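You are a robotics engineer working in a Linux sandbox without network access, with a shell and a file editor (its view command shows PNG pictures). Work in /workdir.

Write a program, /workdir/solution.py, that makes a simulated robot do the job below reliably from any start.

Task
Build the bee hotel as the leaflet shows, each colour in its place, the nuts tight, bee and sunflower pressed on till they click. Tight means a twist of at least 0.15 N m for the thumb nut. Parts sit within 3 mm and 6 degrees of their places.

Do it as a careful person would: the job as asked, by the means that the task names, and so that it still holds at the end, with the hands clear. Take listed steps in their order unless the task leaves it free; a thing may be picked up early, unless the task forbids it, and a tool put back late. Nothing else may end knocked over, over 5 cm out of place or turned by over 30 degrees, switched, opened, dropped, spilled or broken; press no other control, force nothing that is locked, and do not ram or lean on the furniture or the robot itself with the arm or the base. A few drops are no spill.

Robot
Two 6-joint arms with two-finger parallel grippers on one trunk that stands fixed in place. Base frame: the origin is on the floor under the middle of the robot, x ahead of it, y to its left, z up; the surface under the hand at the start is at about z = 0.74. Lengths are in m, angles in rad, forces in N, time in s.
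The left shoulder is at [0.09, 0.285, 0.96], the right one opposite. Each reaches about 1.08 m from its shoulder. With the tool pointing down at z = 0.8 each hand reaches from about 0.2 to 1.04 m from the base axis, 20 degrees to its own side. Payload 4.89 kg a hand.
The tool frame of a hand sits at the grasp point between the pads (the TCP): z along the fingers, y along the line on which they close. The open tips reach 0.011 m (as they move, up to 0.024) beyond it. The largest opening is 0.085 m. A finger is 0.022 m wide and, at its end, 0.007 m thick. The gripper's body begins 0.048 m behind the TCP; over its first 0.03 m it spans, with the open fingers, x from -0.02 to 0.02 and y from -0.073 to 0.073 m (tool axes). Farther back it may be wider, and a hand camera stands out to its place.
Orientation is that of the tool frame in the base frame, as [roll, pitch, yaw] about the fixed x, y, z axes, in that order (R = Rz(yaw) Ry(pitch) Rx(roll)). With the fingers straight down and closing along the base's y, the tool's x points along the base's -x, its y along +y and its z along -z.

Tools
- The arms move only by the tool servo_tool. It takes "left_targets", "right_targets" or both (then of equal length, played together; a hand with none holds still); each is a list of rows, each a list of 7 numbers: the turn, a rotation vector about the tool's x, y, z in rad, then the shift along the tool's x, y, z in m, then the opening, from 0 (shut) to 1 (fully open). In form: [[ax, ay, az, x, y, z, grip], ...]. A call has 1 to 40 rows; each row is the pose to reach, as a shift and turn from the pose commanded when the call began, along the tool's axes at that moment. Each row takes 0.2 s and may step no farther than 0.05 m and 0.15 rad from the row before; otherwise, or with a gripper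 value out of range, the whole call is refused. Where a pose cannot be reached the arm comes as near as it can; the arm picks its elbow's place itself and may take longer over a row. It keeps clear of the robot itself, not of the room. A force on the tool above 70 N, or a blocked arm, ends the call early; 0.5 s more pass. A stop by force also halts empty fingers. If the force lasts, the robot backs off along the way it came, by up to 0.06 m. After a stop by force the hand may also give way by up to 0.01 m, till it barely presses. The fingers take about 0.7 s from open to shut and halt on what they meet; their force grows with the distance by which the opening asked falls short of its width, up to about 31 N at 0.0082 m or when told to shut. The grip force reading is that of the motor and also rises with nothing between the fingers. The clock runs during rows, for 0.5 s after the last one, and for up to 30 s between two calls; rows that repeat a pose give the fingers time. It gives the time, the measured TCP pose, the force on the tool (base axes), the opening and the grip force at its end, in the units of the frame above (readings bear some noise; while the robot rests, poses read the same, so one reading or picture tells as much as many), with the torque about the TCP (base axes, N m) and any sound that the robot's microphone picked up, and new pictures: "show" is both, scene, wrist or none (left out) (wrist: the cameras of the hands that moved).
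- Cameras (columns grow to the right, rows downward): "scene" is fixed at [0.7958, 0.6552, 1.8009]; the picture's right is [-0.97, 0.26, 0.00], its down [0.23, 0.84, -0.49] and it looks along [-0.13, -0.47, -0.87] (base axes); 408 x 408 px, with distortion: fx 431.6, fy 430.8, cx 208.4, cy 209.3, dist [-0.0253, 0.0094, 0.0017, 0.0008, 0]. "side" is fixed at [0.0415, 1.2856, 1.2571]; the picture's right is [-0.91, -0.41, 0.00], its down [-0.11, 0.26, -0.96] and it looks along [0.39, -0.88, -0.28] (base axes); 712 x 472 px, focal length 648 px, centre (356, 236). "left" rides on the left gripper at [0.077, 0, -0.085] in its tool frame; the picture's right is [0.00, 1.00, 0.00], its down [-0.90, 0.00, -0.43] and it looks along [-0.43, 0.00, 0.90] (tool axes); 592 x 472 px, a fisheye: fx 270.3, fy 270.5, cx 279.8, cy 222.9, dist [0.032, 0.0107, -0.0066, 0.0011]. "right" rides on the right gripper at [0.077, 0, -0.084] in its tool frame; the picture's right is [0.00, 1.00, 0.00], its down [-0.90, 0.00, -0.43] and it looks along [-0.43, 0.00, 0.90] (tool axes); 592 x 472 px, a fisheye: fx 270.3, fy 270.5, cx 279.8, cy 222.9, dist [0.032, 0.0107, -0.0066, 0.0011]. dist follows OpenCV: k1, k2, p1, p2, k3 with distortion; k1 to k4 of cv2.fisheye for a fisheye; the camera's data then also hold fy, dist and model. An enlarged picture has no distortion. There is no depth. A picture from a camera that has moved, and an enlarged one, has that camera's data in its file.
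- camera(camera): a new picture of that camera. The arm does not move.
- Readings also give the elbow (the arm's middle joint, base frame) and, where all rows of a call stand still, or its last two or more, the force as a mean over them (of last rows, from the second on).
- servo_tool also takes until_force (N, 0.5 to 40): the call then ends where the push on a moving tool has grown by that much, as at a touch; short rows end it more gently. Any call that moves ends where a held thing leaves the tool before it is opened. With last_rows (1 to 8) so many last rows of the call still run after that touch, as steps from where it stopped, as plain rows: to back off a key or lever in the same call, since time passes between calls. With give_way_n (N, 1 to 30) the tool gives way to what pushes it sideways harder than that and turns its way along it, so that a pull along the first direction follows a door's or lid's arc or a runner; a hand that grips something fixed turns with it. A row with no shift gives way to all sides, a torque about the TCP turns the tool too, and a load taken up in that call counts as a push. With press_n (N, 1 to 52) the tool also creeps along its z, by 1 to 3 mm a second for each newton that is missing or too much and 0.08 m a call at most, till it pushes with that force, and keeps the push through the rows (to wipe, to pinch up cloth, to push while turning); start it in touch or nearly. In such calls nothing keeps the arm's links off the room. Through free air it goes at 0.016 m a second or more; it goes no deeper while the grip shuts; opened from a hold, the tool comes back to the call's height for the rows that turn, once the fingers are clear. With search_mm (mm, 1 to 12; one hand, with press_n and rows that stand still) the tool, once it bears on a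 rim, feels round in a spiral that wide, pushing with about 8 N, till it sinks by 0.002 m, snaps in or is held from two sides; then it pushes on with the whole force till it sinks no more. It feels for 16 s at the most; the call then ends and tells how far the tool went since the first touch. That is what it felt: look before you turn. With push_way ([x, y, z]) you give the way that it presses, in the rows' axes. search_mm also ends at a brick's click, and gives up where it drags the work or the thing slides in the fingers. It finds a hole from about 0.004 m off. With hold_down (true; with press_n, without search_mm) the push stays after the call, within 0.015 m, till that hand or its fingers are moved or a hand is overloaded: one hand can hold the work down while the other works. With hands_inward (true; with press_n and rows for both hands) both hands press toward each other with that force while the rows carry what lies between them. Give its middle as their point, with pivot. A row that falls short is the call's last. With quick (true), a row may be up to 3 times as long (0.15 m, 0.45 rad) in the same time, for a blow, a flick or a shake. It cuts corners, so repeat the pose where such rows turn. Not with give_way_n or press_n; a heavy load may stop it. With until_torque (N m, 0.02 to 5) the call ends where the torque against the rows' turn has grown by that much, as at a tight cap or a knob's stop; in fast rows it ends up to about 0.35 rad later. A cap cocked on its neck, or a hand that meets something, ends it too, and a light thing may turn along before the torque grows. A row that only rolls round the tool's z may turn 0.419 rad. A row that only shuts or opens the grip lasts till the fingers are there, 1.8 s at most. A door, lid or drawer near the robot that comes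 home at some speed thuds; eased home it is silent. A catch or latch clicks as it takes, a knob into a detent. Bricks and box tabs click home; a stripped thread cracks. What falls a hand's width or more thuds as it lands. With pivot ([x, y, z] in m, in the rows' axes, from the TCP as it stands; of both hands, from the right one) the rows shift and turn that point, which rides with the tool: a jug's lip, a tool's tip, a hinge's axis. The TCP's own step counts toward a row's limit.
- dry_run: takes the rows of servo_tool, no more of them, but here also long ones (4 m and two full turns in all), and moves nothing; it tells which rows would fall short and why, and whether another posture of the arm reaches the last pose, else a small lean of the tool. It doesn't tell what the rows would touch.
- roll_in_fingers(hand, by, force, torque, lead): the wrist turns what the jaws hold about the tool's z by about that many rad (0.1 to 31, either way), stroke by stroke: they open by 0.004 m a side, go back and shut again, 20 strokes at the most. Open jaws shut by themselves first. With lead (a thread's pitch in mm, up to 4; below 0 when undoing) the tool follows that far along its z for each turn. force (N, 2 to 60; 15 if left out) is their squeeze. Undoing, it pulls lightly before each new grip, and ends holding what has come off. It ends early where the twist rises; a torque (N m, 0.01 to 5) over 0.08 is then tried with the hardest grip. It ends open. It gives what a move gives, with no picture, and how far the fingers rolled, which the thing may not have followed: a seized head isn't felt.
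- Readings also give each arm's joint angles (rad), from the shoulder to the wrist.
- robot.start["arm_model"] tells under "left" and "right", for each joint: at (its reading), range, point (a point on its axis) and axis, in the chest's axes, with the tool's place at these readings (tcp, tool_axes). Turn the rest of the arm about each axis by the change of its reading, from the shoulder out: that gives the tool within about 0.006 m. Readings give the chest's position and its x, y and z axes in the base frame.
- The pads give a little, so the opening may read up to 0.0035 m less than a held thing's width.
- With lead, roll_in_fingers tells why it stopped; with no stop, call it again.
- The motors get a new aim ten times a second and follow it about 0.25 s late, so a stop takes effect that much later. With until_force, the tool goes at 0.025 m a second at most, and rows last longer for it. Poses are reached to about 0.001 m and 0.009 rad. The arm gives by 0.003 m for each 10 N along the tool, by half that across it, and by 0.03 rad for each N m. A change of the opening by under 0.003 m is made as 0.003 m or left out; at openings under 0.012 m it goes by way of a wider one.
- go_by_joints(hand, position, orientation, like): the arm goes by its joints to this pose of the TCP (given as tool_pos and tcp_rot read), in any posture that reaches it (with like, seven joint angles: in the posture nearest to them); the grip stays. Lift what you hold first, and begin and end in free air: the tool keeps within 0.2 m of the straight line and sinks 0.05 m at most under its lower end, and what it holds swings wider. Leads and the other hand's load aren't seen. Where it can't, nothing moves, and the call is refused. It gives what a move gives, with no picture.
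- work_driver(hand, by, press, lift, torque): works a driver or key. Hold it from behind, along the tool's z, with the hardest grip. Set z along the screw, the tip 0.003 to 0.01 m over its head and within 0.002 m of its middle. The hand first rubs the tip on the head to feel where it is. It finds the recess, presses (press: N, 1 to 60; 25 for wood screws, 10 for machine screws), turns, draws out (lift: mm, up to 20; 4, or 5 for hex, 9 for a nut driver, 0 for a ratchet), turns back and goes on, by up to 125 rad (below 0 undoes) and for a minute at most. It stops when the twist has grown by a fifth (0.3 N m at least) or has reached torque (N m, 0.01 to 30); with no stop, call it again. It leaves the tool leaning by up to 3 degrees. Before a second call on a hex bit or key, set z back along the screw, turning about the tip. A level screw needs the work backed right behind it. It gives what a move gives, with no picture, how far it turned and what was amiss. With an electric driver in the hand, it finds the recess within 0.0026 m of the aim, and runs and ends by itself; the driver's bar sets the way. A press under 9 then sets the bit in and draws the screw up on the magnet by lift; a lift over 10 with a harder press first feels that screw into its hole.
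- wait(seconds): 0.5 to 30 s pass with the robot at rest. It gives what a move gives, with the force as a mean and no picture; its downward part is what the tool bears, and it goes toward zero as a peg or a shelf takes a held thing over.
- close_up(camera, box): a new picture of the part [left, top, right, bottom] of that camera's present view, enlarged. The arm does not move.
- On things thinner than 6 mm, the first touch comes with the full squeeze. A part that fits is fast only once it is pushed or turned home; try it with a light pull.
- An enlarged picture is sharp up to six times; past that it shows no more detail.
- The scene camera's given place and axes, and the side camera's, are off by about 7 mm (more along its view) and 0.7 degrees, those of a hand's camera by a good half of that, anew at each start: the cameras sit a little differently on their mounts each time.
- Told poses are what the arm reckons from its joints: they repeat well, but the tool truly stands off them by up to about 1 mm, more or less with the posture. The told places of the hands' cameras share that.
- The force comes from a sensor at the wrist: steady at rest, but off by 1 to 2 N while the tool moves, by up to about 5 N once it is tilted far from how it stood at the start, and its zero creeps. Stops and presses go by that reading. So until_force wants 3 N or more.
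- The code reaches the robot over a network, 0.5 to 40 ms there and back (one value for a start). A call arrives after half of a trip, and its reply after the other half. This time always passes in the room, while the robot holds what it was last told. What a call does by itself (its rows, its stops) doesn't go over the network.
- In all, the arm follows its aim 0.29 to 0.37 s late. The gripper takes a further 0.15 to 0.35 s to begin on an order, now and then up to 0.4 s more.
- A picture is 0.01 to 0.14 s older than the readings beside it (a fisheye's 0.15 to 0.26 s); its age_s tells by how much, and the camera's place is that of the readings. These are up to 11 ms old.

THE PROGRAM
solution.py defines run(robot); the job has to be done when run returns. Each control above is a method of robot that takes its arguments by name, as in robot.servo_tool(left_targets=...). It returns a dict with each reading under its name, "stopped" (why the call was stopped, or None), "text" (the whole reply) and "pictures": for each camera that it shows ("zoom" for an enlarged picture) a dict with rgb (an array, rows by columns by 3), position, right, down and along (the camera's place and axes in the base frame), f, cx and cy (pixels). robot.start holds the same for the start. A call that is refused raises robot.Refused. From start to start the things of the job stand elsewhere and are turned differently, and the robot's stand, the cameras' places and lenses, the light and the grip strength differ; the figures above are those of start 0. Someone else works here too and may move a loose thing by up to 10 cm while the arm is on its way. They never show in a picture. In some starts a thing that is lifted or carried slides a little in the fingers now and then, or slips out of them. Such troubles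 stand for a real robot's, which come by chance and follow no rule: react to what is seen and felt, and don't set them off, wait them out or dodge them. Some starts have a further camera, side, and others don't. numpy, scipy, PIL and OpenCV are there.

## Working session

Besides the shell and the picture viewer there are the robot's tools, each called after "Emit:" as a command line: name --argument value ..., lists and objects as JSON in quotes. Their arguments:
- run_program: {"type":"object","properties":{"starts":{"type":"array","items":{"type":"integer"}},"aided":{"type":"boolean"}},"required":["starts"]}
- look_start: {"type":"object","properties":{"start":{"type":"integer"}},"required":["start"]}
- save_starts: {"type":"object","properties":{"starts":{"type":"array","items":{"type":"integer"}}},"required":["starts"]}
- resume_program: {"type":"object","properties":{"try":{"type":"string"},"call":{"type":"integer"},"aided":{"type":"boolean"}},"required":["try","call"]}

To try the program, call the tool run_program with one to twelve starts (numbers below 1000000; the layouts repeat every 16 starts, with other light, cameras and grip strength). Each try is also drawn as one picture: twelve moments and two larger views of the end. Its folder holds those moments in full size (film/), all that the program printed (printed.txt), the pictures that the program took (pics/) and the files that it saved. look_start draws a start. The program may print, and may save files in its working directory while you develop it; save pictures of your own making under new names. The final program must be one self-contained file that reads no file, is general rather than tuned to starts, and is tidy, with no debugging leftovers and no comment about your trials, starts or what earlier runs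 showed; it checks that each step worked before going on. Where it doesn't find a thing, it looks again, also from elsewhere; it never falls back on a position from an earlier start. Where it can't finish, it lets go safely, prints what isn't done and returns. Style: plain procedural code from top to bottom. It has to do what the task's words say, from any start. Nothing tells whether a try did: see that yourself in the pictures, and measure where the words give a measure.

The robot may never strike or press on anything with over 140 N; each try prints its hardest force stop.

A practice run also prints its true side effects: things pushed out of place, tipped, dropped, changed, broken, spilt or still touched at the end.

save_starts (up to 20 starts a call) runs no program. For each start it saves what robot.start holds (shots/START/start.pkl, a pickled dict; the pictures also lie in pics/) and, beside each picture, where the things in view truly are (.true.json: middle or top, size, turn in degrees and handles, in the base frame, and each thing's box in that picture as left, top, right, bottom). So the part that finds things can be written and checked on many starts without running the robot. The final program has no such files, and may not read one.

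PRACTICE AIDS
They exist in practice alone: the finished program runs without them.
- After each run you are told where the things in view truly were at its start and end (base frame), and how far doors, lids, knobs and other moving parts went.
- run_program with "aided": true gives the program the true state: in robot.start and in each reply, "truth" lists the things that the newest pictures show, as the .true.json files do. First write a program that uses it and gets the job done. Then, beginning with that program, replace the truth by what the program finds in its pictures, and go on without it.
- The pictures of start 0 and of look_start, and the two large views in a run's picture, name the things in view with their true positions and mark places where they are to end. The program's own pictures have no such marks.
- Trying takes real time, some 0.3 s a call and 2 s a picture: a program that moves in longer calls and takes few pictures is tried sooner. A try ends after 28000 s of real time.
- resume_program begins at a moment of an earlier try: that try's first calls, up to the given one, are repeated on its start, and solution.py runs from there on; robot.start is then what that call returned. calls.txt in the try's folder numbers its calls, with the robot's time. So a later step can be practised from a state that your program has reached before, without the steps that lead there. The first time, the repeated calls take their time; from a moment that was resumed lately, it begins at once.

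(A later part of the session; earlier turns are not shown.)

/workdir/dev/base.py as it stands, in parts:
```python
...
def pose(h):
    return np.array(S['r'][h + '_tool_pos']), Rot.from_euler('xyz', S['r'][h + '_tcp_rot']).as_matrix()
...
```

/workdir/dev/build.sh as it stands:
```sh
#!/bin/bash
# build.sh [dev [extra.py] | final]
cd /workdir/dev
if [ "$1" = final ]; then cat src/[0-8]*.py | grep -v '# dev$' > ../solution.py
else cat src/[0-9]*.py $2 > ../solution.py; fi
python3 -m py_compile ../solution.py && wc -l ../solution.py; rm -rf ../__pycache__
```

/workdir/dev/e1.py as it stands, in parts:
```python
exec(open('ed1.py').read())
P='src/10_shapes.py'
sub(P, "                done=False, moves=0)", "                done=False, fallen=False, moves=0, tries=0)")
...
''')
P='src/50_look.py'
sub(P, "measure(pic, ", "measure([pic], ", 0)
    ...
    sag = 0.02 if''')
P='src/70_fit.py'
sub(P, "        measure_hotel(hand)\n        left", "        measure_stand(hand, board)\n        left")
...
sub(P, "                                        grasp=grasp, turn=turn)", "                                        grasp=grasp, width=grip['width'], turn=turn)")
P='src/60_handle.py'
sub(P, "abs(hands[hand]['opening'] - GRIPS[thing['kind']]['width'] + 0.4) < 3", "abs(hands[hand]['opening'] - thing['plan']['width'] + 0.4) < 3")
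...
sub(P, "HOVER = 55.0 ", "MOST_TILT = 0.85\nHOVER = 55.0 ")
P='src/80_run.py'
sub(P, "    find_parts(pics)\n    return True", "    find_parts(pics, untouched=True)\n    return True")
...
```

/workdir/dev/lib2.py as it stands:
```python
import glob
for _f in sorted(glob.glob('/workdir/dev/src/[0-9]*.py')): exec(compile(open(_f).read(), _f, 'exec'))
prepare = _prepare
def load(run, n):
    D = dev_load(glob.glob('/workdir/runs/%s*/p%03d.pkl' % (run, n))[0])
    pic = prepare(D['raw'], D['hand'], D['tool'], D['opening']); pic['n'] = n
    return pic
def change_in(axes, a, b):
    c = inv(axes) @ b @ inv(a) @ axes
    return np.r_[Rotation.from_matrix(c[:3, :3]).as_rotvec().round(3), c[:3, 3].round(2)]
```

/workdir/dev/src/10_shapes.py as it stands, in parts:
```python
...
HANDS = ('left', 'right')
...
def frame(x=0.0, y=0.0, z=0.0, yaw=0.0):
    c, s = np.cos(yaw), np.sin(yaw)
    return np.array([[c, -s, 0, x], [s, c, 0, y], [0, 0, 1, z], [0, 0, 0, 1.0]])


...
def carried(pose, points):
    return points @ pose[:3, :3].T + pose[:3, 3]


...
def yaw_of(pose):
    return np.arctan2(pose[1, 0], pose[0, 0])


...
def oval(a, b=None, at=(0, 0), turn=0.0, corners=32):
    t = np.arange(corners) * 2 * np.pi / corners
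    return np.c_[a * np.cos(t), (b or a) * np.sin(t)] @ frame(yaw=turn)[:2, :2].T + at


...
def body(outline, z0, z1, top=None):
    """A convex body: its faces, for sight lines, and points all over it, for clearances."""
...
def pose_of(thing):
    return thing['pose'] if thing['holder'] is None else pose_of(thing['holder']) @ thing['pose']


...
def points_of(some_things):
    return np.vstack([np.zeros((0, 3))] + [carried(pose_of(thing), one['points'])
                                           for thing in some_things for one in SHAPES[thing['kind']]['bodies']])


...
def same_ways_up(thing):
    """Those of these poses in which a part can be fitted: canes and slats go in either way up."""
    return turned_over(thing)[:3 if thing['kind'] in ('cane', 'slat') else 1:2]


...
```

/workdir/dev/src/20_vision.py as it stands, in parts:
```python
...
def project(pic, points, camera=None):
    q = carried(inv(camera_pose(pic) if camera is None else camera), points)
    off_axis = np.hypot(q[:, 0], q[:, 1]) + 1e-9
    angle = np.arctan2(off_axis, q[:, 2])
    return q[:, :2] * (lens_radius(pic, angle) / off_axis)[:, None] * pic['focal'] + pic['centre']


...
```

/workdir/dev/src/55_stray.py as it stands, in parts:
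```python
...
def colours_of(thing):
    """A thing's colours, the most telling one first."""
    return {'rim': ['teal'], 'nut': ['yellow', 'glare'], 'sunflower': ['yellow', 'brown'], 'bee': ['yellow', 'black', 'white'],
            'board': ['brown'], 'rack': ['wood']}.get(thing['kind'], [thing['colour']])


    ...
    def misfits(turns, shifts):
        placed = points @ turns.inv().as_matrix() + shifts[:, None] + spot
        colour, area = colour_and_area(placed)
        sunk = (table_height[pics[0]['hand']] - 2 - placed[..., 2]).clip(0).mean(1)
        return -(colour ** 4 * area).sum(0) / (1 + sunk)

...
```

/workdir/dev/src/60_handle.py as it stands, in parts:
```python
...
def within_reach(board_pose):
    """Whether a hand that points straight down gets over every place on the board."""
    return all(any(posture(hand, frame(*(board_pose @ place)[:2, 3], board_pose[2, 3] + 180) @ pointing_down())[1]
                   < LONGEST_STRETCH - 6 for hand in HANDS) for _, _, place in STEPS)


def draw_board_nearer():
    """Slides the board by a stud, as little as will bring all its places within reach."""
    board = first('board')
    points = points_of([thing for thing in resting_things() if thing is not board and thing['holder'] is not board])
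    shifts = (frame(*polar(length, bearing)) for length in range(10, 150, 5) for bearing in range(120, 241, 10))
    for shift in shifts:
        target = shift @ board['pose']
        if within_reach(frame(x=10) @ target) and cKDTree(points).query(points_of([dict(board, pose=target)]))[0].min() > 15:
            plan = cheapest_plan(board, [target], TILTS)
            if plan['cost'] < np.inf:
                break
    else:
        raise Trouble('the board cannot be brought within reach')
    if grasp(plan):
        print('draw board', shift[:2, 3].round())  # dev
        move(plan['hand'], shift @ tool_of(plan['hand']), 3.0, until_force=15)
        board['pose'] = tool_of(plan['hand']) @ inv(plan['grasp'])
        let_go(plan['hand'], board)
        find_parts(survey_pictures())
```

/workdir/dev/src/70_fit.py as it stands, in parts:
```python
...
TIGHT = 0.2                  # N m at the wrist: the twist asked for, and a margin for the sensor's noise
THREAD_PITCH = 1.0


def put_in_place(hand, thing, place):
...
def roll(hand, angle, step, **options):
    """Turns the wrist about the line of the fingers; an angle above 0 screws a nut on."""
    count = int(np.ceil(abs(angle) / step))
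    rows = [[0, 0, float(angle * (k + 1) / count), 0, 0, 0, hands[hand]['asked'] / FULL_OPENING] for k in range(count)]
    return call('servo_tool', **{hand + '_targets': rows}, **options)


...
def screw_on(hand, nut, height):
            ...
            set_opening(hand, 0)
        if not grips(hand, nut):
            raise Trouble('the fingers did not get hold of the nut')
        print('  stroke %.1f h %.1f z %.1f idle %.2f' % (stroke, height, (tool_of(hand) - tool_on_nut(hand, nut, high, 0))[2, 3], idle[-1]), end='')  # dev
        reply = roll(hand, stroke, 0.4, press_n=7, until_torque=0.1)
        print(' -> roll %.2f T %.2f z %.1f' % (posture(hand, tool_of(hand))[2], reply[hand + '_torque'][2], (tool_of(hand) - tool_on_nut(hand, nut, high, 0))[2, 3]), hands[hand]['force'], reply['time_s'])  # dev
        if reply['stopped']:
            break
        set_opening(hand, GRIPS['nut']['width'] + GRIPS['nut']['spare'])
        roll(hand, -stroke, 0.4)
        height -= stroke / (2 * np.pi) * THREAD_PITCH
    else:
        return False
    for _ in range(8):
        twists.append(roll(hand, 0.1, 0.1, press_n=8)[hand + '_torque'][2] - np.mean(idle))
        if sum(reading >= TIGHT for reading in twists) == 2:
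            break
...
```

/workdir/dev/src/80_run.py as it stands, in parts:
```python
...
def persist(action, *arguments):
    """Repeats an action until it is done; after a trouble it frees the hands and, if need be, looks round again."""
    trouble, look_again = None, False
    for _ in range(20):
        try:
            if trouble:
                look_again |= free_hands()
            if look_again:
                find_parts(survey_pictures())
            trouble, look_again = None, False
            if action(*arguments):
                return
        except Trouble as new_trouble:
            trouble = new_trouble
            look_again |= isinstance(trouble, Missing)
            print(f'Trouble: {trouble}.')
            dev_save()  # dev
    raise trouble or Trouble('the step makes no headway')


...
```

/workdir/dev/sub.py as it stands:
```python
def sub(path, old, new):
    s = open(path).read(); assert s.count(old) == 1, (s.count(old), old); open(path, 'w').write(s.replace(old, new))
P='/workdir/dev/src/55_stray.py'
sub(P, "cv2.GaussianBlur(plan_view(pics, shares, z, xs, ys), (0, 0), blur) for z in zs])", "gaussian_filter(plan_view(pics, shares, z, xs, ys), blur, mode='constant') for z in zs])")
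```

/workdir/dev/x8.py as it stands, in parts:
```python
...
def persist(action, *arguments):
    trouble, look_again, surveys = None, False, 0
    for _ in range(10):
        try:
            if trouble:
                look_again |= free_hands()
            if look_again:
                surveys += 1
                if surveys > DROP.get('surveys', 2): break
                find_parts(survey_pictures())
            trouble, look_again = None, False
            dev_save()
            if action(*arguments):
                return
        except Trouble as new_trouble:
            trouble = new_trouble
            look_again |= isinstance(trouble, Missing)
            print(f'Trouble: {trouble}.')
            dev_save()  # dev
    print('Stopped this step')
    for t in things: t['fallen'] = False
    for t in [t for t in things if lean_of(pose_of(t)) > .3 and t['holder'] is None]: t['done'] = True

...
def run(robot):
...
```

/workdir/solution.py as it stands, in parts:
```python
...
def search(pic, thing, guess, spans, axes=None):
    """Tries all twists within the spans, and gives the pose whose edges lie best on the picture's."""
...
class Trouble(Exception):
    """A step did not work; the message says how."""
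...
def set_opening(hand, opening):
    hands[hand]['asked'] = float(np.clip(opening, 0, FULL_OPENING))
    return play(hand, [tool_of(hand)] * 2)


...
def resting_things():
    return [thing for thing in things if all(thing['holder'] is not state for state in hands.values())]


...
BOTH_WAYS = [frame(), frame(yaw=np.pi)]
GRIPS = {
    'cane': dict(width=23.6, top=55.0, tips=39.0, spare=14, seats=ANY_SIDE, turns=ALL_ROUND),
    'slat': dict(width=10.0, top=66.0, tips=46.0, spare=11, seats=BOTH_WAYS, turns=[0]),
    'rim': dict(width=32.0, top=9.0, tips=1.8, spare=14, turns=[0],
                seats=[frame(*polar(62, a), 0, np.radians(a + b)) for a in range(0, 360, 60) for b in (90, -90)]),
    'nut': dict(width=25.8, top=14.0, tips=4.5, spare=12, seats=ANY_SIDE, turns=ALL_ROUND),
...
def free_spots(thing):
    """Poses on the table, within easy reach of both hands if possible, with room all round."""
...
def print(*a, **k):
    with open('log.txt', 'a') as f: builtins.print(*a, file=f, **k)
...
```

```bash
cd /workdir/dev; (timeout 560 python3 reg2.py 026 'rim' > /tmp/r1.txt 2>&1 &) ; timeout 560 python3 reg2.py 026 'sunflower' > /tmp/r2.txt 2>&1; cat /tmp/r1.txt /tmp/r2.txt
```

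```text
start0 179 rim 0.69 -> 0.70 1146 [ 469.8 -420.2    7.4] moved 0.0 lean 0.00 good 8/26 8.0s
start3 203 rim 0.15 -> 0.80 1273 [ 396.3 -414.7    8.7] moved 63.0 lean 0.00 good 8/21 7.4s
start3 208 rim 0.08 -> 0.16 224 [ 425.8 -418.8   17.2] moved 59.8 lean 2.94 good 24/24 8.0s
start7 178 rim 0.29 -> 0.83 1307 [ 498.7 -427.6    7.8] moved 71.1 lean 0.00 good 6/25 7.4s
start7 183 rim 0.20 -> 0.26 338 [ 524.1 -412.1   27.6] moved 56.7 lean 3.03 good 28/37 8.4s
start7 206 rim 0.28 -> 0.83 1306 [ 498.6 -427.7    7.9] moved 75.4 lean 0.00 good 6/24 7.3s
start7 211 rim 0.19 -> 0.27 364 [ 525.2 -413.1   27.2] moved 53.2 lean 2.87 good 23/33 8.6s
start0 81 sunflower 0.87 -> 0.87 414 [ 462.2 -259.     8.7] moved 0.0 lean 2.44 good 8/31 7.0s
start0 93 sunflower 0.90 -> 0.90 404 [ 438.5 -289.5    7. ] moved 0.0 lean 0.00 good 10/19 6.4s
start0 114 sunflower 0.93 -> 0.93 415 [ 316.8 -335.2    7.1] moved 0.1 lean 0.00 good 10/23 5.7s
start12 67 sunflower 0.90 -> 0.90 405 [474.7 260.4   7.2] moved 0.1 lean 0.00 good 12/20 6.3s
start12 93 sunflower 0.92 -> 0.92 417 [ 496.7 -297.6    7.2] moved 0.0 lean 0.00 good 10/20 6.6s
start3 74 sunflower 0.94 -> 0.94 418 [500.3 296.6   7.4] moved 0.0 lean 0.01 good 8/24 6.9s
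start3 132 sunflower 0.91 -> 0.91 408 [494.9 292.8   7.6] moved 0.0 lean 0.00 good 6/22 6.8s
start7 82 sunflower 0.94 -> 0.94 426 [ 573.8 -180.9    7.4] moved 0.1 lean 0.01 good 10/26 6.4s
start7 115 sunflower 0.62 -> 0.93 396 [ 668.8 -126.5    8. ] moved 12.9 lean 3.14 good 14/64 9.9s
start7 139 sunflower 0.93 -> 0.93 396 [ 668.9 -126.5    8. ] moved 0.1 lean 3.14 good 12/61 9.6s
start7 158 sunflower 0.68 -> 0.93 399 [ 512.6 -190.8    7.8] moved 12.7 lean 3.13 good 10/54 8.5s
start7 188 sunflower 0.93 -> 0.93 402 [ 512.6 -190.7    7.9] moved 0.0 lean 3.13 good 12/60 10.2s
start7 216 sunflower 0.93 -> 0.93 419 [ 466.9 -181.5    7.6] moved 0.0 lean 0.00 good 14/24 8.4s
```

```bash
cd /workdir/dev; sed -n 175,335p src/20_vision.py; ./build.sh final; python3 -m pyflakes ../solution.py 2>&1 | head; awk '{ if (length($0) > 120) n++ } END {print n " lines >120"}' ../solution.py; awk 'length($0) > 120 {print FNR": "length($0)}' ../solution.py | tr '\n' ' '; grep -l crack ../runs/02*/log.txt; cat ../runs/024*/log.txt | grep -i "heard" | sed 's/.*\] //' | sort | uniq -c
```

```text
def around(pose, radius):
    return pose[0, 3] - radius, pose[0, 3] + radius, pose[1, 3] - radius, pose[1, 3] + radius


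# ---------------------------------------------------------------- measuring things by their edges

def edges_facing(shape, eye):
    """Points on those edges of a shape that are turned toward the eye, and their directions."""
    found = [along(line, 3) for line in shape['lines']]
    for outline, z0, z1 in shape['walls']:
        sides = np.roll(outline, -1, 0) - outline
        facing = (sides[:, ::-1] * [1, -1] * (eye[:2] - outline)).sum(1) > 0
        for z, sign in ((z0, 1), (z1, -1)):
            points, ways = along(at_height(outline, z), 3)
            shown = sign * (ways[:, 1::-1] * [1, -1] * (eye - points)[:, :2]).sum(1) * (eye[2] - z) > 0
            found.append((points[shown], ways[shown]))
        for corner in outline[facing != np.roll(facing, 1)]:
            zs = np.arange(z0 + 1.5, z1 - 1, 2.5)
            if norm(eye[:2] - corner) > 0.15 * abs(eye[2]):
                found.append((np.c_[np.tile(corner, (len(zs), 1)), zs], np.tile(UP, (len(zs), 1))))
    return (np.vstack(part) for part in zip(*found))


def edges_in_view(pic, thing, pose):
    """The edges of a thing, and of the parts fitted to it, that the picture should show, in the thing's frame."""
    eye = camera_pose(pic)[:3, 3]
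    places = [pose if one is thing else pose @ one['pose'] if one['holder'] is thing else pose_of(one) for one in things]
    nearby = [(one, place) for one, place in zip(things, places) if norm(place[:2, 3] - pose[:2, 3]) < 260]
    found = []
    for one, place in nearby:
        if one is thing or one['holder'] is thing and one['done']:
            points, ways = edges_facing(SHAPES[one['kind']], carried(inv(place), eye))
            points, ways = carried(place, points), ways @ place[:3, :3].T
            keep = sample(pic['clear'], project(pic, points)[None])[0] > 0.99
            for other, other_place in nearby:
                margin = -0.3 if other is one else 0.3 if other is one['holder'] else 1.2
                keep[keep] = ~hidden(points[keep], eye, other_place, SHAPES[other['kind']]['bodies'], margin)
            found.append((carried(inv(pose), points[keep]), ways[keep] @ pose[:3, :3]))
    return (np.vstack(part) for part in zip(*found))


def edge_pixels(pic, pose, points, ways):
    """Where edge points appear, the direction across the edge at each, and the pixels to a mm."""
    pixels = project(pic, carried(pose, points))
    run = project(pic, carried(pose, points + 0.1 * ways)) - pixels
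    across = run[:, ::-1] * [1, -1] / (norm(run, axis=1, keepdims=True) + 1e-12)
    return pixels, across, pic['focal'][0] / norm(carried(pose, points).mean(0) - pic['told'][:3, 3])


def edge_gaps(pic):
    """For eight directions, each pixel's distance from the nearest edge that faces that way."""
    if 'gaps' not in pic:
        smooth = cv2.GaussianBlur(pic['rgb'], (0, 0), 1.0)
        dx, dy = (cv2.Sobel(smooth, cv2.CV_32F, *way, scale=4) for way in ((1, 0), (0, 1)))
        channel = np.hypot(dx, dy).argmax(2)[..., None]
        dx, dy = (np.take_along_axis(slope, channel, 2)[..., 0] for slope in (dx, dy))
        level = max(20.0, 2.5 * float(np.percentile(np.hypot(dx, dy), 35)))
        edges = cv2.Canny(dx.astype(np.int16), dy.astype(np.int16), level, 1.6 * level, L2gradient=True) > 0
        facing = np.arctan2(dy, dx)
        pic['gaps'] = np.array([cv2.distanceTransform(np.uint8(~edges | (abs(np.sin(facing - a)) > 0.33)), cv2.DIST_L2, 3)
                                for a in np.arange(8) * np.pi / 8])
    return pic['gaps']


def search(pic, thing, guess, spans, axes=None):
    """Tries all twists within the spans, and gives the pose whose edges lie best on the picture's."""
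    axes = guess if axes is None else axes
    points, ways = edges_in_view(pic, thing, guess)
    if len(points) < 8:
        return guess
    points, ways = points[::len(points) // 120 + 1], ways[::len(points) // 120 + 1]
    _, across, scale = edge_pixels(pic, guess, points, ways)
    facing = np.round(np.arctan2(across[:, 1], across[:, 0]) * 8 / np.pi).astype(int) % 8
    local, gaps = carried(inv(axes) @ guess, points), edge_gaps(pic)
    steps = [0.8 / norm(local, axis=1).max()] * 3 + [0.7] * 3
    values = [np.arange(-(span // step), span // step + 1) * step for span, step in zip(spans, steps)]
    turns, shifts = (np.stack(np.meshgrid(*part), -1).reshape(-1, 3) for part in (values[:3], values[3:]))
    best = -np.inf, None
    for turn in turns:
        moved = (carried(twist([*turn, 0, 0, 0]), local) + shifts[:, None]).reshape(-1, 3)
        pixels = project(pic, carried(axes, moved)).round().clip(0, np.array(gaps.shape[:0:-1]) - 1).astype(int)
        gap = gaps[np.tile(facing, len(shifts)), pixels[:, 1], pixels[:, 0]].clip(0, 99).reshape(len(shifts), -1)
        changes = np.c_[np.tile(turn, (len(shifts), 1)), shifts]
        score = np.exp(-0.5 * (gap / max(1.2, 0.45 * scale)) ** 2).mean(1) - 0.03 * norm(changes / np.maximum(spans, 1e-6), axis=1)
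        if score.max() > best[0]:
            best = score.max(), changes[score.argmax()]
    return axes @ twist(best[1]) @ inv(axes) @ guess


def observe(pic, thing, pose, window):
    """Looks across each expected edge, window mm to both sides, for the sharpest change of colour."""
    points, ways = edges_in_view(pic, thing, pose)
    if len(points) == 0:
        return dict(pic=pic, points=points, pixels=np.zeros((0, 2)), across=np.zeros((0, 2)), expected=0, scale=1.0)
    pixels, across, scale = edge_pixels(pic, pose, points, ways)
    run = across[:, ::-1] * [-1, 1]
    width = max(2.0, window * scale)
    steps = np.arange(-width - 1, width + 1.01, 0.5)
    lines = pixels[:, None] + across[:, None] * steps[:, None]
    profile = sum(sample(pic['rgb'], lines + run[:, None] * shift) for shift in (-1.5, 0, 1.5)) / 3
    change = norm(profile[:, 2:] - profile[:, :-2], axis=2)
    before, here, after = change[:, :-2], change[:, 1:-1], change[:, 2:]
    peaks = here * (here >= before) * (here >= after)
    k = np.arange(len(points)), np.argmax(np.sqrt(peaks) * np.exp(-0.5 * (steps[2:-2] / width) ** 2), axis=1)
    offset = steps[2:-2][k[1]] + 0.25 * (before - after)[k] / np.minimum((before - 2 * here + after)[k], -1e-6)
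    good = peaks[k] > max(2.0, 2.2 * np.percentile(change, 20))
    return dict(pic=pic, points=points[good], pixels=(pixels + across * offset[:, None])[good],
                across=across[good], expected=len(points), scale=scale)


def misses(seen, pose, camera=None):
    """How far, in mm, the observed edges lie from where this pose puts them."""
    pixels = project(seen['pic'], carried(pose, seen['points']), camera)
    return ((pixels - seen['pixels']) * seen['across']).sum(1) / seen['scale']


def solve(residuals, start, slack, noise):
    """Robust least squares for a correction whose parts are each expected within their slack of 0."""
    slack = np.array(slack, float)
    free = slack > 0

    def spread(x):
        full = np.zeros(len(slack))
        full[free] = x * slack[free]
        return full

    x = start[free] / slack[free]
    for _ in range(3):
        r = residuals(spread(x)) / noise
        slope = np.array([residuals(spread(x + 1e-3 * unit)) / noise - r for unit in np.eye(len(x))]).T / 1e-3
        step = np.zeros(len(x))
        for _ in range(6):
            weighted = slope.T * 0.5 / (1 + (r + slope @ step) ** 2)
            step = -np.linalg.solve(weighted @ slope + np.eye(len(x)), weighted @ r + x)
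        x = x + step
    return spread(x)


def measure(pics, thing, guess, slack, windows=(1.2, 0.8, 0.5), axes=None):
    """Fits a thing's edges. The correction is a twist in the given axes, or in the thing's own.

    Returns the pose, and the share and the number of the expected edge points that were found there."""
    axes = guess if axes is None else axes
    six = np.zeros(6)

    def posed(change):
        return axes @ twist(change) @ inv(axes) @ guess

    for window in windows:
        seen = [observe(pic, thing, posed(six), window) for pic in pics]
        if sum(len(one['points']) for one in seen) < 8:
            return guess, 0.0, 0
        six = solve(lambda change: np.concatenate([misses(one, posed(change)) for one in seen]),
                    six, slack, max(0.2, window / 3))
    hits = sum(int((abs(misses(one, posed(six))) < 0.7 * max(windows[-1], 1 / one['scale'])).sum()) for one in seen)
    return posed(six), hits / sum(one['expected'] for one in seen), hits


1812 ../solution.py
python3.13: No module named pyflakes
22 lines >120
161: 123 167: 122 295: 122 393: 128 463: 121 496: 122 520: 131 1100: 123 1102: 124 1148: 127 1154: 122 1217: 122 1218: 122 1222: 125 1359: 122 1385: 125 1402: 126 1410: 122 1432: 123 1502: 123 1670: 121 1741: 121      14 heard: snap
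      3 heard: thud
```

```bash
cd /workdir/dev; head -2 sub.py > /tmp/s.py; mv /tmp/s.py sub.py; cat > lint.py <<'E'
import ast, sys, collections, re
src = open('/workdir/solution.py').read(); tree = ast.parse(src)
loads = collections.Counter(n.id for n in ast.walk(tree) if isinstance(n, ast.Name) and isinstance(n.ctx, ast.Load))
for n in tree.body:
    names = [n.name] if isinstance(n, (ast.FunctionDef, ast.ClassDef)) else [t.id for x in getattr(n, 'targets', []) for t in ast.walk(x) if isinstance(t, ast.Name)] if isinstance(n, ast.Assign) else [(a.asname or a.name) for a in n.names] if isinstance(n, (ast.Import, ast.ImportFrom)) else []
    for name in names:
        if not loads[name] and name != 'run': print('unused global', name)
    if isinstance(n, ast.FunctionDef):
        st = {x.id for x in ast.walk(n) if isinstance(x, ast.Name) and isinstance(x.ctx, ast.Store)} | {a.arg for x in ast.walk(n) if isinstance(x, ast.arguments) for a in x.args}
        ld = {x.id for x in ast.walk(n) if isinstance(x, ast.Name) and isinstance(x.ctx, ast.Load)}
        if st - ld - {'_'}: print('unused local', n.name, st - ld - {'_'})
        glob_ = {m.name for m in tree.body if isinstance(m, ast.FunctionDef)}
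        if st & glob_: print('shadows', n.name, st & glob_)
for i, l in enumerate(src.split('\n'), 1):
    if len(l) > 120: print('long', i, l)
    if re.search(r'DEV|dev_|pickle|open\(', l): print('dev', i, l)
E
python3 lint.py
```

```text
shadows edge_pixels {'run'}
shadows observe {'run'}
shadows posture {'roll'}
shadows reaches {'roll'}
shadows between {'roll'}
shadows cost_at {'roll'}
shadows cheapest_plan {'grasp'}
shadows cheapest_pinch {'grasp'}
shadows hand_over {'grasp'}
long 161         bodies=[body(oval(16, 8.4, corners=16), 0, 10.5), body(oval(14, 7, corners=8), 10.5, 14.3, oval(8, 4, corners=8))],
long 167            ('table', 0.6, oval(23, 17), 8), ('table', -0.6, oval(12, 5), 11), ('yellow', -0.4, oval(1, 3, (13, 0)), 11)]),
long 295     return np.array([[-x, x, *sorted((side * y0, side * y1)), z0, z1] for x, y0, y1, z0, z1 in finger for side in (1, -1)]
long 393     among_knots = np.dstack(np.meshgrid(np.linspace(0, len(knots[1]) - 1, len(ys)), np.linspace(0, len(knots[0]) - 1, len(xs))))
long 463     places = [pose if one is thing else pose @ one['pose'] if one['holder'] is thing else pose_of(one) for one in things]
long 496         pic['gaps'] = np.array([cv2.distanceTransform(np.uint8(~edges | (abs(np.sin(facing - a)) > 0.33)), cv2.DIST_L2, 3)
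long 520         score = np.exp(-0.5 * (gap / max(1.2, 0.45 * scale)) ** 2).mean(1) - 0.03 * norm(changes / np.maximum(spans, 1e-6), axis=1)
long 1100     guesses = [pose, frame(*known[:2, 3], pose[2, 3], yaw_of(pose))] + [pose @ frame(yaw=np.pi)] * (thing['kind'] == 'bee')
long 1102     fits = [measure([pic], thing, search(pic, thing, guess, spans), [0, 0, 0.1 * turning, 2, 2, 0.15]) for guess in guesses]
long 1148     return {'rim': ['teal'], 'nut': ['yellow', 'glare'], 'sunflower': ['yellow', 'brown'], 'bee': ['yellow', 'black', 'white'],
long 1154     pieces = [(carried(pose_of(other), one['points']), other['kind'] != 'leaflet' and colours_of(other)[0] not in colours)
long 1217         best = differential_evolution(lambda x: misfits(Rotation.from_euler('ZXZ', x[:3].T), x[3:].T), bounds, popsize=30,
long 1218                                       maxiter=150, tol=1e-3, seed=0, polish=False, vectorized=True, updating='deferred').x
long 1222         ends, values = climb(lambda x: misfits(Rotation.from_rotvec(x[:, :3]), x[:, 3:]), starts, [5 / radius] * 3 + [2] * 3)
long 1359     spots = [frame(*spot[:2, 3], table_height[hand], turn) @ attitude for spot in free_spots(thing) for turn in ALL_ROUND]
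long 1385         if within_reach(frame(x=10) @ target) and cKDTree(points).query(points_of([dict(board, pose=target)]))[0].min() > 15:
long 1402 SLAT_EDGES = [(frame(x, 0, 33) @ twist([angle, 0, 0, 0, 0, 0]), 66.0) for x in (-20, 20) for angle in (np.pi / 2, -np.pi / 2)]
long 1410     'bee': [(raised(way, 7), 18.0) for way in BOTH_WAYS] + [(frame(z=6, yaw=np.pi / 2) @ way, 32.0) for way in BOTH_WAYS],
long 1432                 options += [dict(cost=cost, hand=hand, thing=thing, pose=pose, grasp=grasp, width=width) for hand in HANDS]
long 1502     thing['pose'] = min((thing['pose'] @ flip for flip in same_ways_up(thing)), key=lambda pose: norm(pose - best['held']))
long 1670         travel(hand, tool_on_nut(hand, nut, free_rolls(hand, nut)[1], 32), GRIPS['nut']['width'] + GRIPS['nut']['spare'])
long 1741         state['shoulder'] = 1000 * (np.array(robot.start['chest position']) + robot.start['arm_model'][hand]['point'][0])
```

```bash
cd /workdir/dev; cat > /tmp/e.py <<'E'
exec(open('/workdir/dev/sub.py').read())
import re
S='/workdir/dev/src/'
sub(S+'10_shapes.py', "0, 10.5), body(oval(14, 7, corners=8), 10.5", "0, 10.5),\n                body(oval(14, 7, corners=8), 10.5")
sub(S+'10_shapes.py', "('table', -0.6, oval(12, 5), 11), ('yellow', -0.4,", "('table', -0.6, oval(12, 5), 11),\n           ('yellow', -0.4,")
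sub(S+'20_vision.py', "z0, z1] for x, y0, y1, z0, z1 in finger for side in (1, -1)]", "z0, z1]\n                     for x, y0, y1, z0, z1 in finger for side in (1, -1)]")
sub(S+'20_vision.py', """    among_knots = np.dstack(np.meshgrid(np.linspace(0, len(knots[1]) - 1, len(ys)), np.linspace(0, len(knots[0]) - 1, len(xs))))
""", """    among_knots = np.dstack(np.meshgrid(np.linspace(0, len(knots[1]) - 1, len(ys)),
                                        np.linspace(0, len(knots[0]) - 1, len(xs))))
""")
sub(S+'20_vision.py', "if one['holder'] is thing else pose_of(one) for one in things]", "if one['holder'] is thing else pose_of(one)\n              for one in things]")
sub(S+'20_vision.py', """        pic['gaps'] = np.array([cv2.distanceTransform(np.uint8(~edges | (abs(np.sin(facing - a)) > 0.33)), cv2.DIST_L2, 3)
                                for a in np.arange(8) * np.pi / 8])
""", """        blanks = (~edges | (abs(np.sin(facing - a)) > 0.33) for a in np.arange(8) * np.pi / 8)
        pic['gaps'] = np.array([cv2.distanceTransform(np.uint8(blank), cv2.DIST_L2, 3) for blank in blanks])
""")
sub(S+'20_vision.py', "** 2).mean(1) - 0.03 * norm(changes", "** 2).mean(1)\n        score -= 0.03 * norm(changes")
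sub(S+'20_vision.py', "    run = project(pic, carried(pose, points + 0.1 * ways)) - pixels\n    across = run[:, ::-1] * [1, -1] / (norm(run, axis", "    lengthwise = project(pic, carried(pose, points + 0.1 * ways)) - pixels\n    across = lengthwise[:, ::-1] * [1, -1] / (norm(lengthwise, axis")
sub(S+'20_vision.py', "    run = across[:, ::-1]", "    lengthwise = across[:, ::-1]")
sub(S+'20_vision.py', "lines + run[:, None]", "lines + lengthwise[:, None]")
sub(S+'50_look.py', """    guesses = [pose, frame(*known[:2, 3], pose[2, 3], yaw_of(pose))] + [pose @ frame(yaw=np.pi)] * (thing['kind'] == 'bee')
""", """    guesses = [pose, frame(*known[:2, 3], pose[2, 3], yaw_of(pose))]
    if thing['kind'] == 'bee':
        guesses.append(pose @ frame(yaw=np.pi))
""")
sub(S+'50_look.py', "[0, 0, 0.1 * turning, 2, 2, 0.15]) for guess", "[0, 0, 0.1 * turning, 2, 2, 0.15])\n            for guess")
sub(S+'55_stray.py', """ 'sunflower': ['yellow', 'brown'], 'bee': ['yellow', 'black', 'white'],
            'board'""", """ 'sunflower': ['yellow', 'brown'],
            'bee': ['yellow', 'black', 'white'], 'board'""")
sub(S+'55_stray.py', "'rack': ['wood']}.get(thing['kind'], [thing['colour']])", "'rack': ['wood'],\n            }.get(thing['kind'], [thing['colour']])")
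sub(S+'55_stray.py', "one['points']), other['kind'] != 'leaflet'", "one['points']),\n               other['kind'] != 'leaflet'")
sub(S+'55_stray.py', """        best = differential_evolution(lambda x: misfits(Rotation.from_euler('ZXZ', x[:3].T), x[3:].T), bounds, popsize=30,
                                      maxiter=150, tol=1e-3, seed=0, polish=False, vectorized=True, updating='deferred').x
""", """        best = differential_evolution(lambda x: misfits(Rotation.from_euler('ZXZ', x[:3].T), x[3:].T), bounds,
                                      popsize=30, maxiter=150, tol=1e-3, seed=0, polish=False, vectorized=True,
                                      updating='deferred').x
""")
sub(S+'55_stray.py', "x[:, 3:]), starts, [5 / radius]", "x[:, 3:]), starts,\n                             [5 / radius]")
sub(S+'60_handle.py', "@ attitude for spot in free_spots(thing) for turn", "@ attitude\n             for spot in free_spots(thing) for turn")
sub(S+'60_handle.py', """        if within_reach(frame(x=10) @ target) and cKDTree(points).query(points_of([dict(board, pose=target)]))[0].min() > 15:
""", """        if within_reach(frame(x=10) @ target) and others.query(points_of([dict(board, pose=target)]))[0].min() > 15:
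""")
sub(S+'60_handle.py', "    points = points_of([thing for thing in resting_things() if thing is not board and thing['holder'] is not board])", "    others = cKDTree(points_of([one for one in resting_things() if one is not board and one['holder'] is not board]))")
sub(S+'65_fallen.py', "66.0) for x in (-20, 20) for angle", "66.0)\n              for x in (-20, 20) for angle")
sub(S+'65_fallen.py', "for way in BOTH_WAYS] + [(frame(z=6", "for way in BOTH_WAYS]\n    + [(frame(z=6")
sub(S+'65_fallen.py', "grasp=grasp, width=width) for hand in HANDS]", "grasp=grasp, width=width)\n                            for hand in HANDS]")
sub(S+'65_fallen.py', "same_ways_up(thing)), key=lambda pose: norm(pose - best['held']))", "same_ways_up(thing)),\n                        key=lambda pose: norm(pose - best['held']))")
sub(S+'70_fit.py', "[1], 32), GRIPS['nut']['width'] + GRIPS['nut']['spare'])", "[1], 32), ROUND_A_NUT)")
sub(S+'70_fit.py', "set_opening(hand, GRIPS['nut']['width'] + GRIPS['nut']['spare'])", "set_opening(hand, ROUND_A_NUT)")
sub(S+'70_fit.py', "THREAD_PITCH = 1.0\n", "THREAD_PITCH = 1.0\nROUND_A_NUT = GRIPS['nut']['width'] + GRIPS['nut']['spare']    # the opening at which the fingers turn freely\n")
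sub(S+'80_run.py', "        state['shoulder'] = 1000 * (np.array(robot.start['chest position']) + robot.start['arm_model'][hand]['point'][0])", "        first_joint = robot.start['arm_model'][hand]['point'][0]\n        state['shoulder'] = 1000 * (np.array(robot.start['chest position']) + first_joint)")
import glob
for f in glob.glob(S+'*.py') + ['/workdir/dev/'+n for n in ('x8.py','x6.py','drop.py','t13.py','u3.py')]:
    s=open(f).read(); t=re.sub(r'\broll\(', 'turn_wrist(', s).replace('np.turn_wrist(','np.roll('); t=re.sub(r'\bgrasp\(plan\)', 'take_hold(plan)', t)
    if t!=s: open(f,'w').write(t); print('renamed in', f)
sub(S+'80_run.py', """        except Trouble as new_trouble:
            trouble = new_trouble
""", """        except Exception as new_trouble:
            trouble = new_trouble
            if not isinstance(trouble, Trouble): import traceback; print('Trouble: BUG', traceback.format_exc())  # dev
""")
sub(S+'80_run.py', "    raise trouble or Trouble('the step makes no headway')", "    raise Trouble(trouble or 'the step makes no headway')")
sub(S+'80_run.py', "after a trouble it frees the hands and, if need be, looks round again.", "after any failure it frees the hands and, if need be, looks round again.")
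E
python3 /tmp/e.py; ./build.sh final; python3 lint.py; grep -n "turn_wrist\|take_hold" ../solution.py
```

```text
renamed in /workdir/dev/src/60_handle.py
renamed in /workdir/dev/src/70_fit.py
renamed in /workdir/dev/x8.py
renamed in /workdir/dev/t13.py
1832 ../solution.py
1289:def take_hold(plan):
1405:    if take_hold(plan):
1629:def turn_wrist(hand, angle, step, **options):
1670:        reply = turn_wrist(hand, stroke, 0.4, press_n=7, until_torque=0.1)
1674:        turn_wrist(hand, -stroke, 0.4)
1679:        twists.append(turn_wrist(hand, 0.1, 0.1, press_n=8)[hand + '_torque'][2] - np.mean(idle))
1729:        if not take_hold(plan):
```

```bash
cd /workdir; dev/build.sh dev
```

```text
1936 ../solution.py
```

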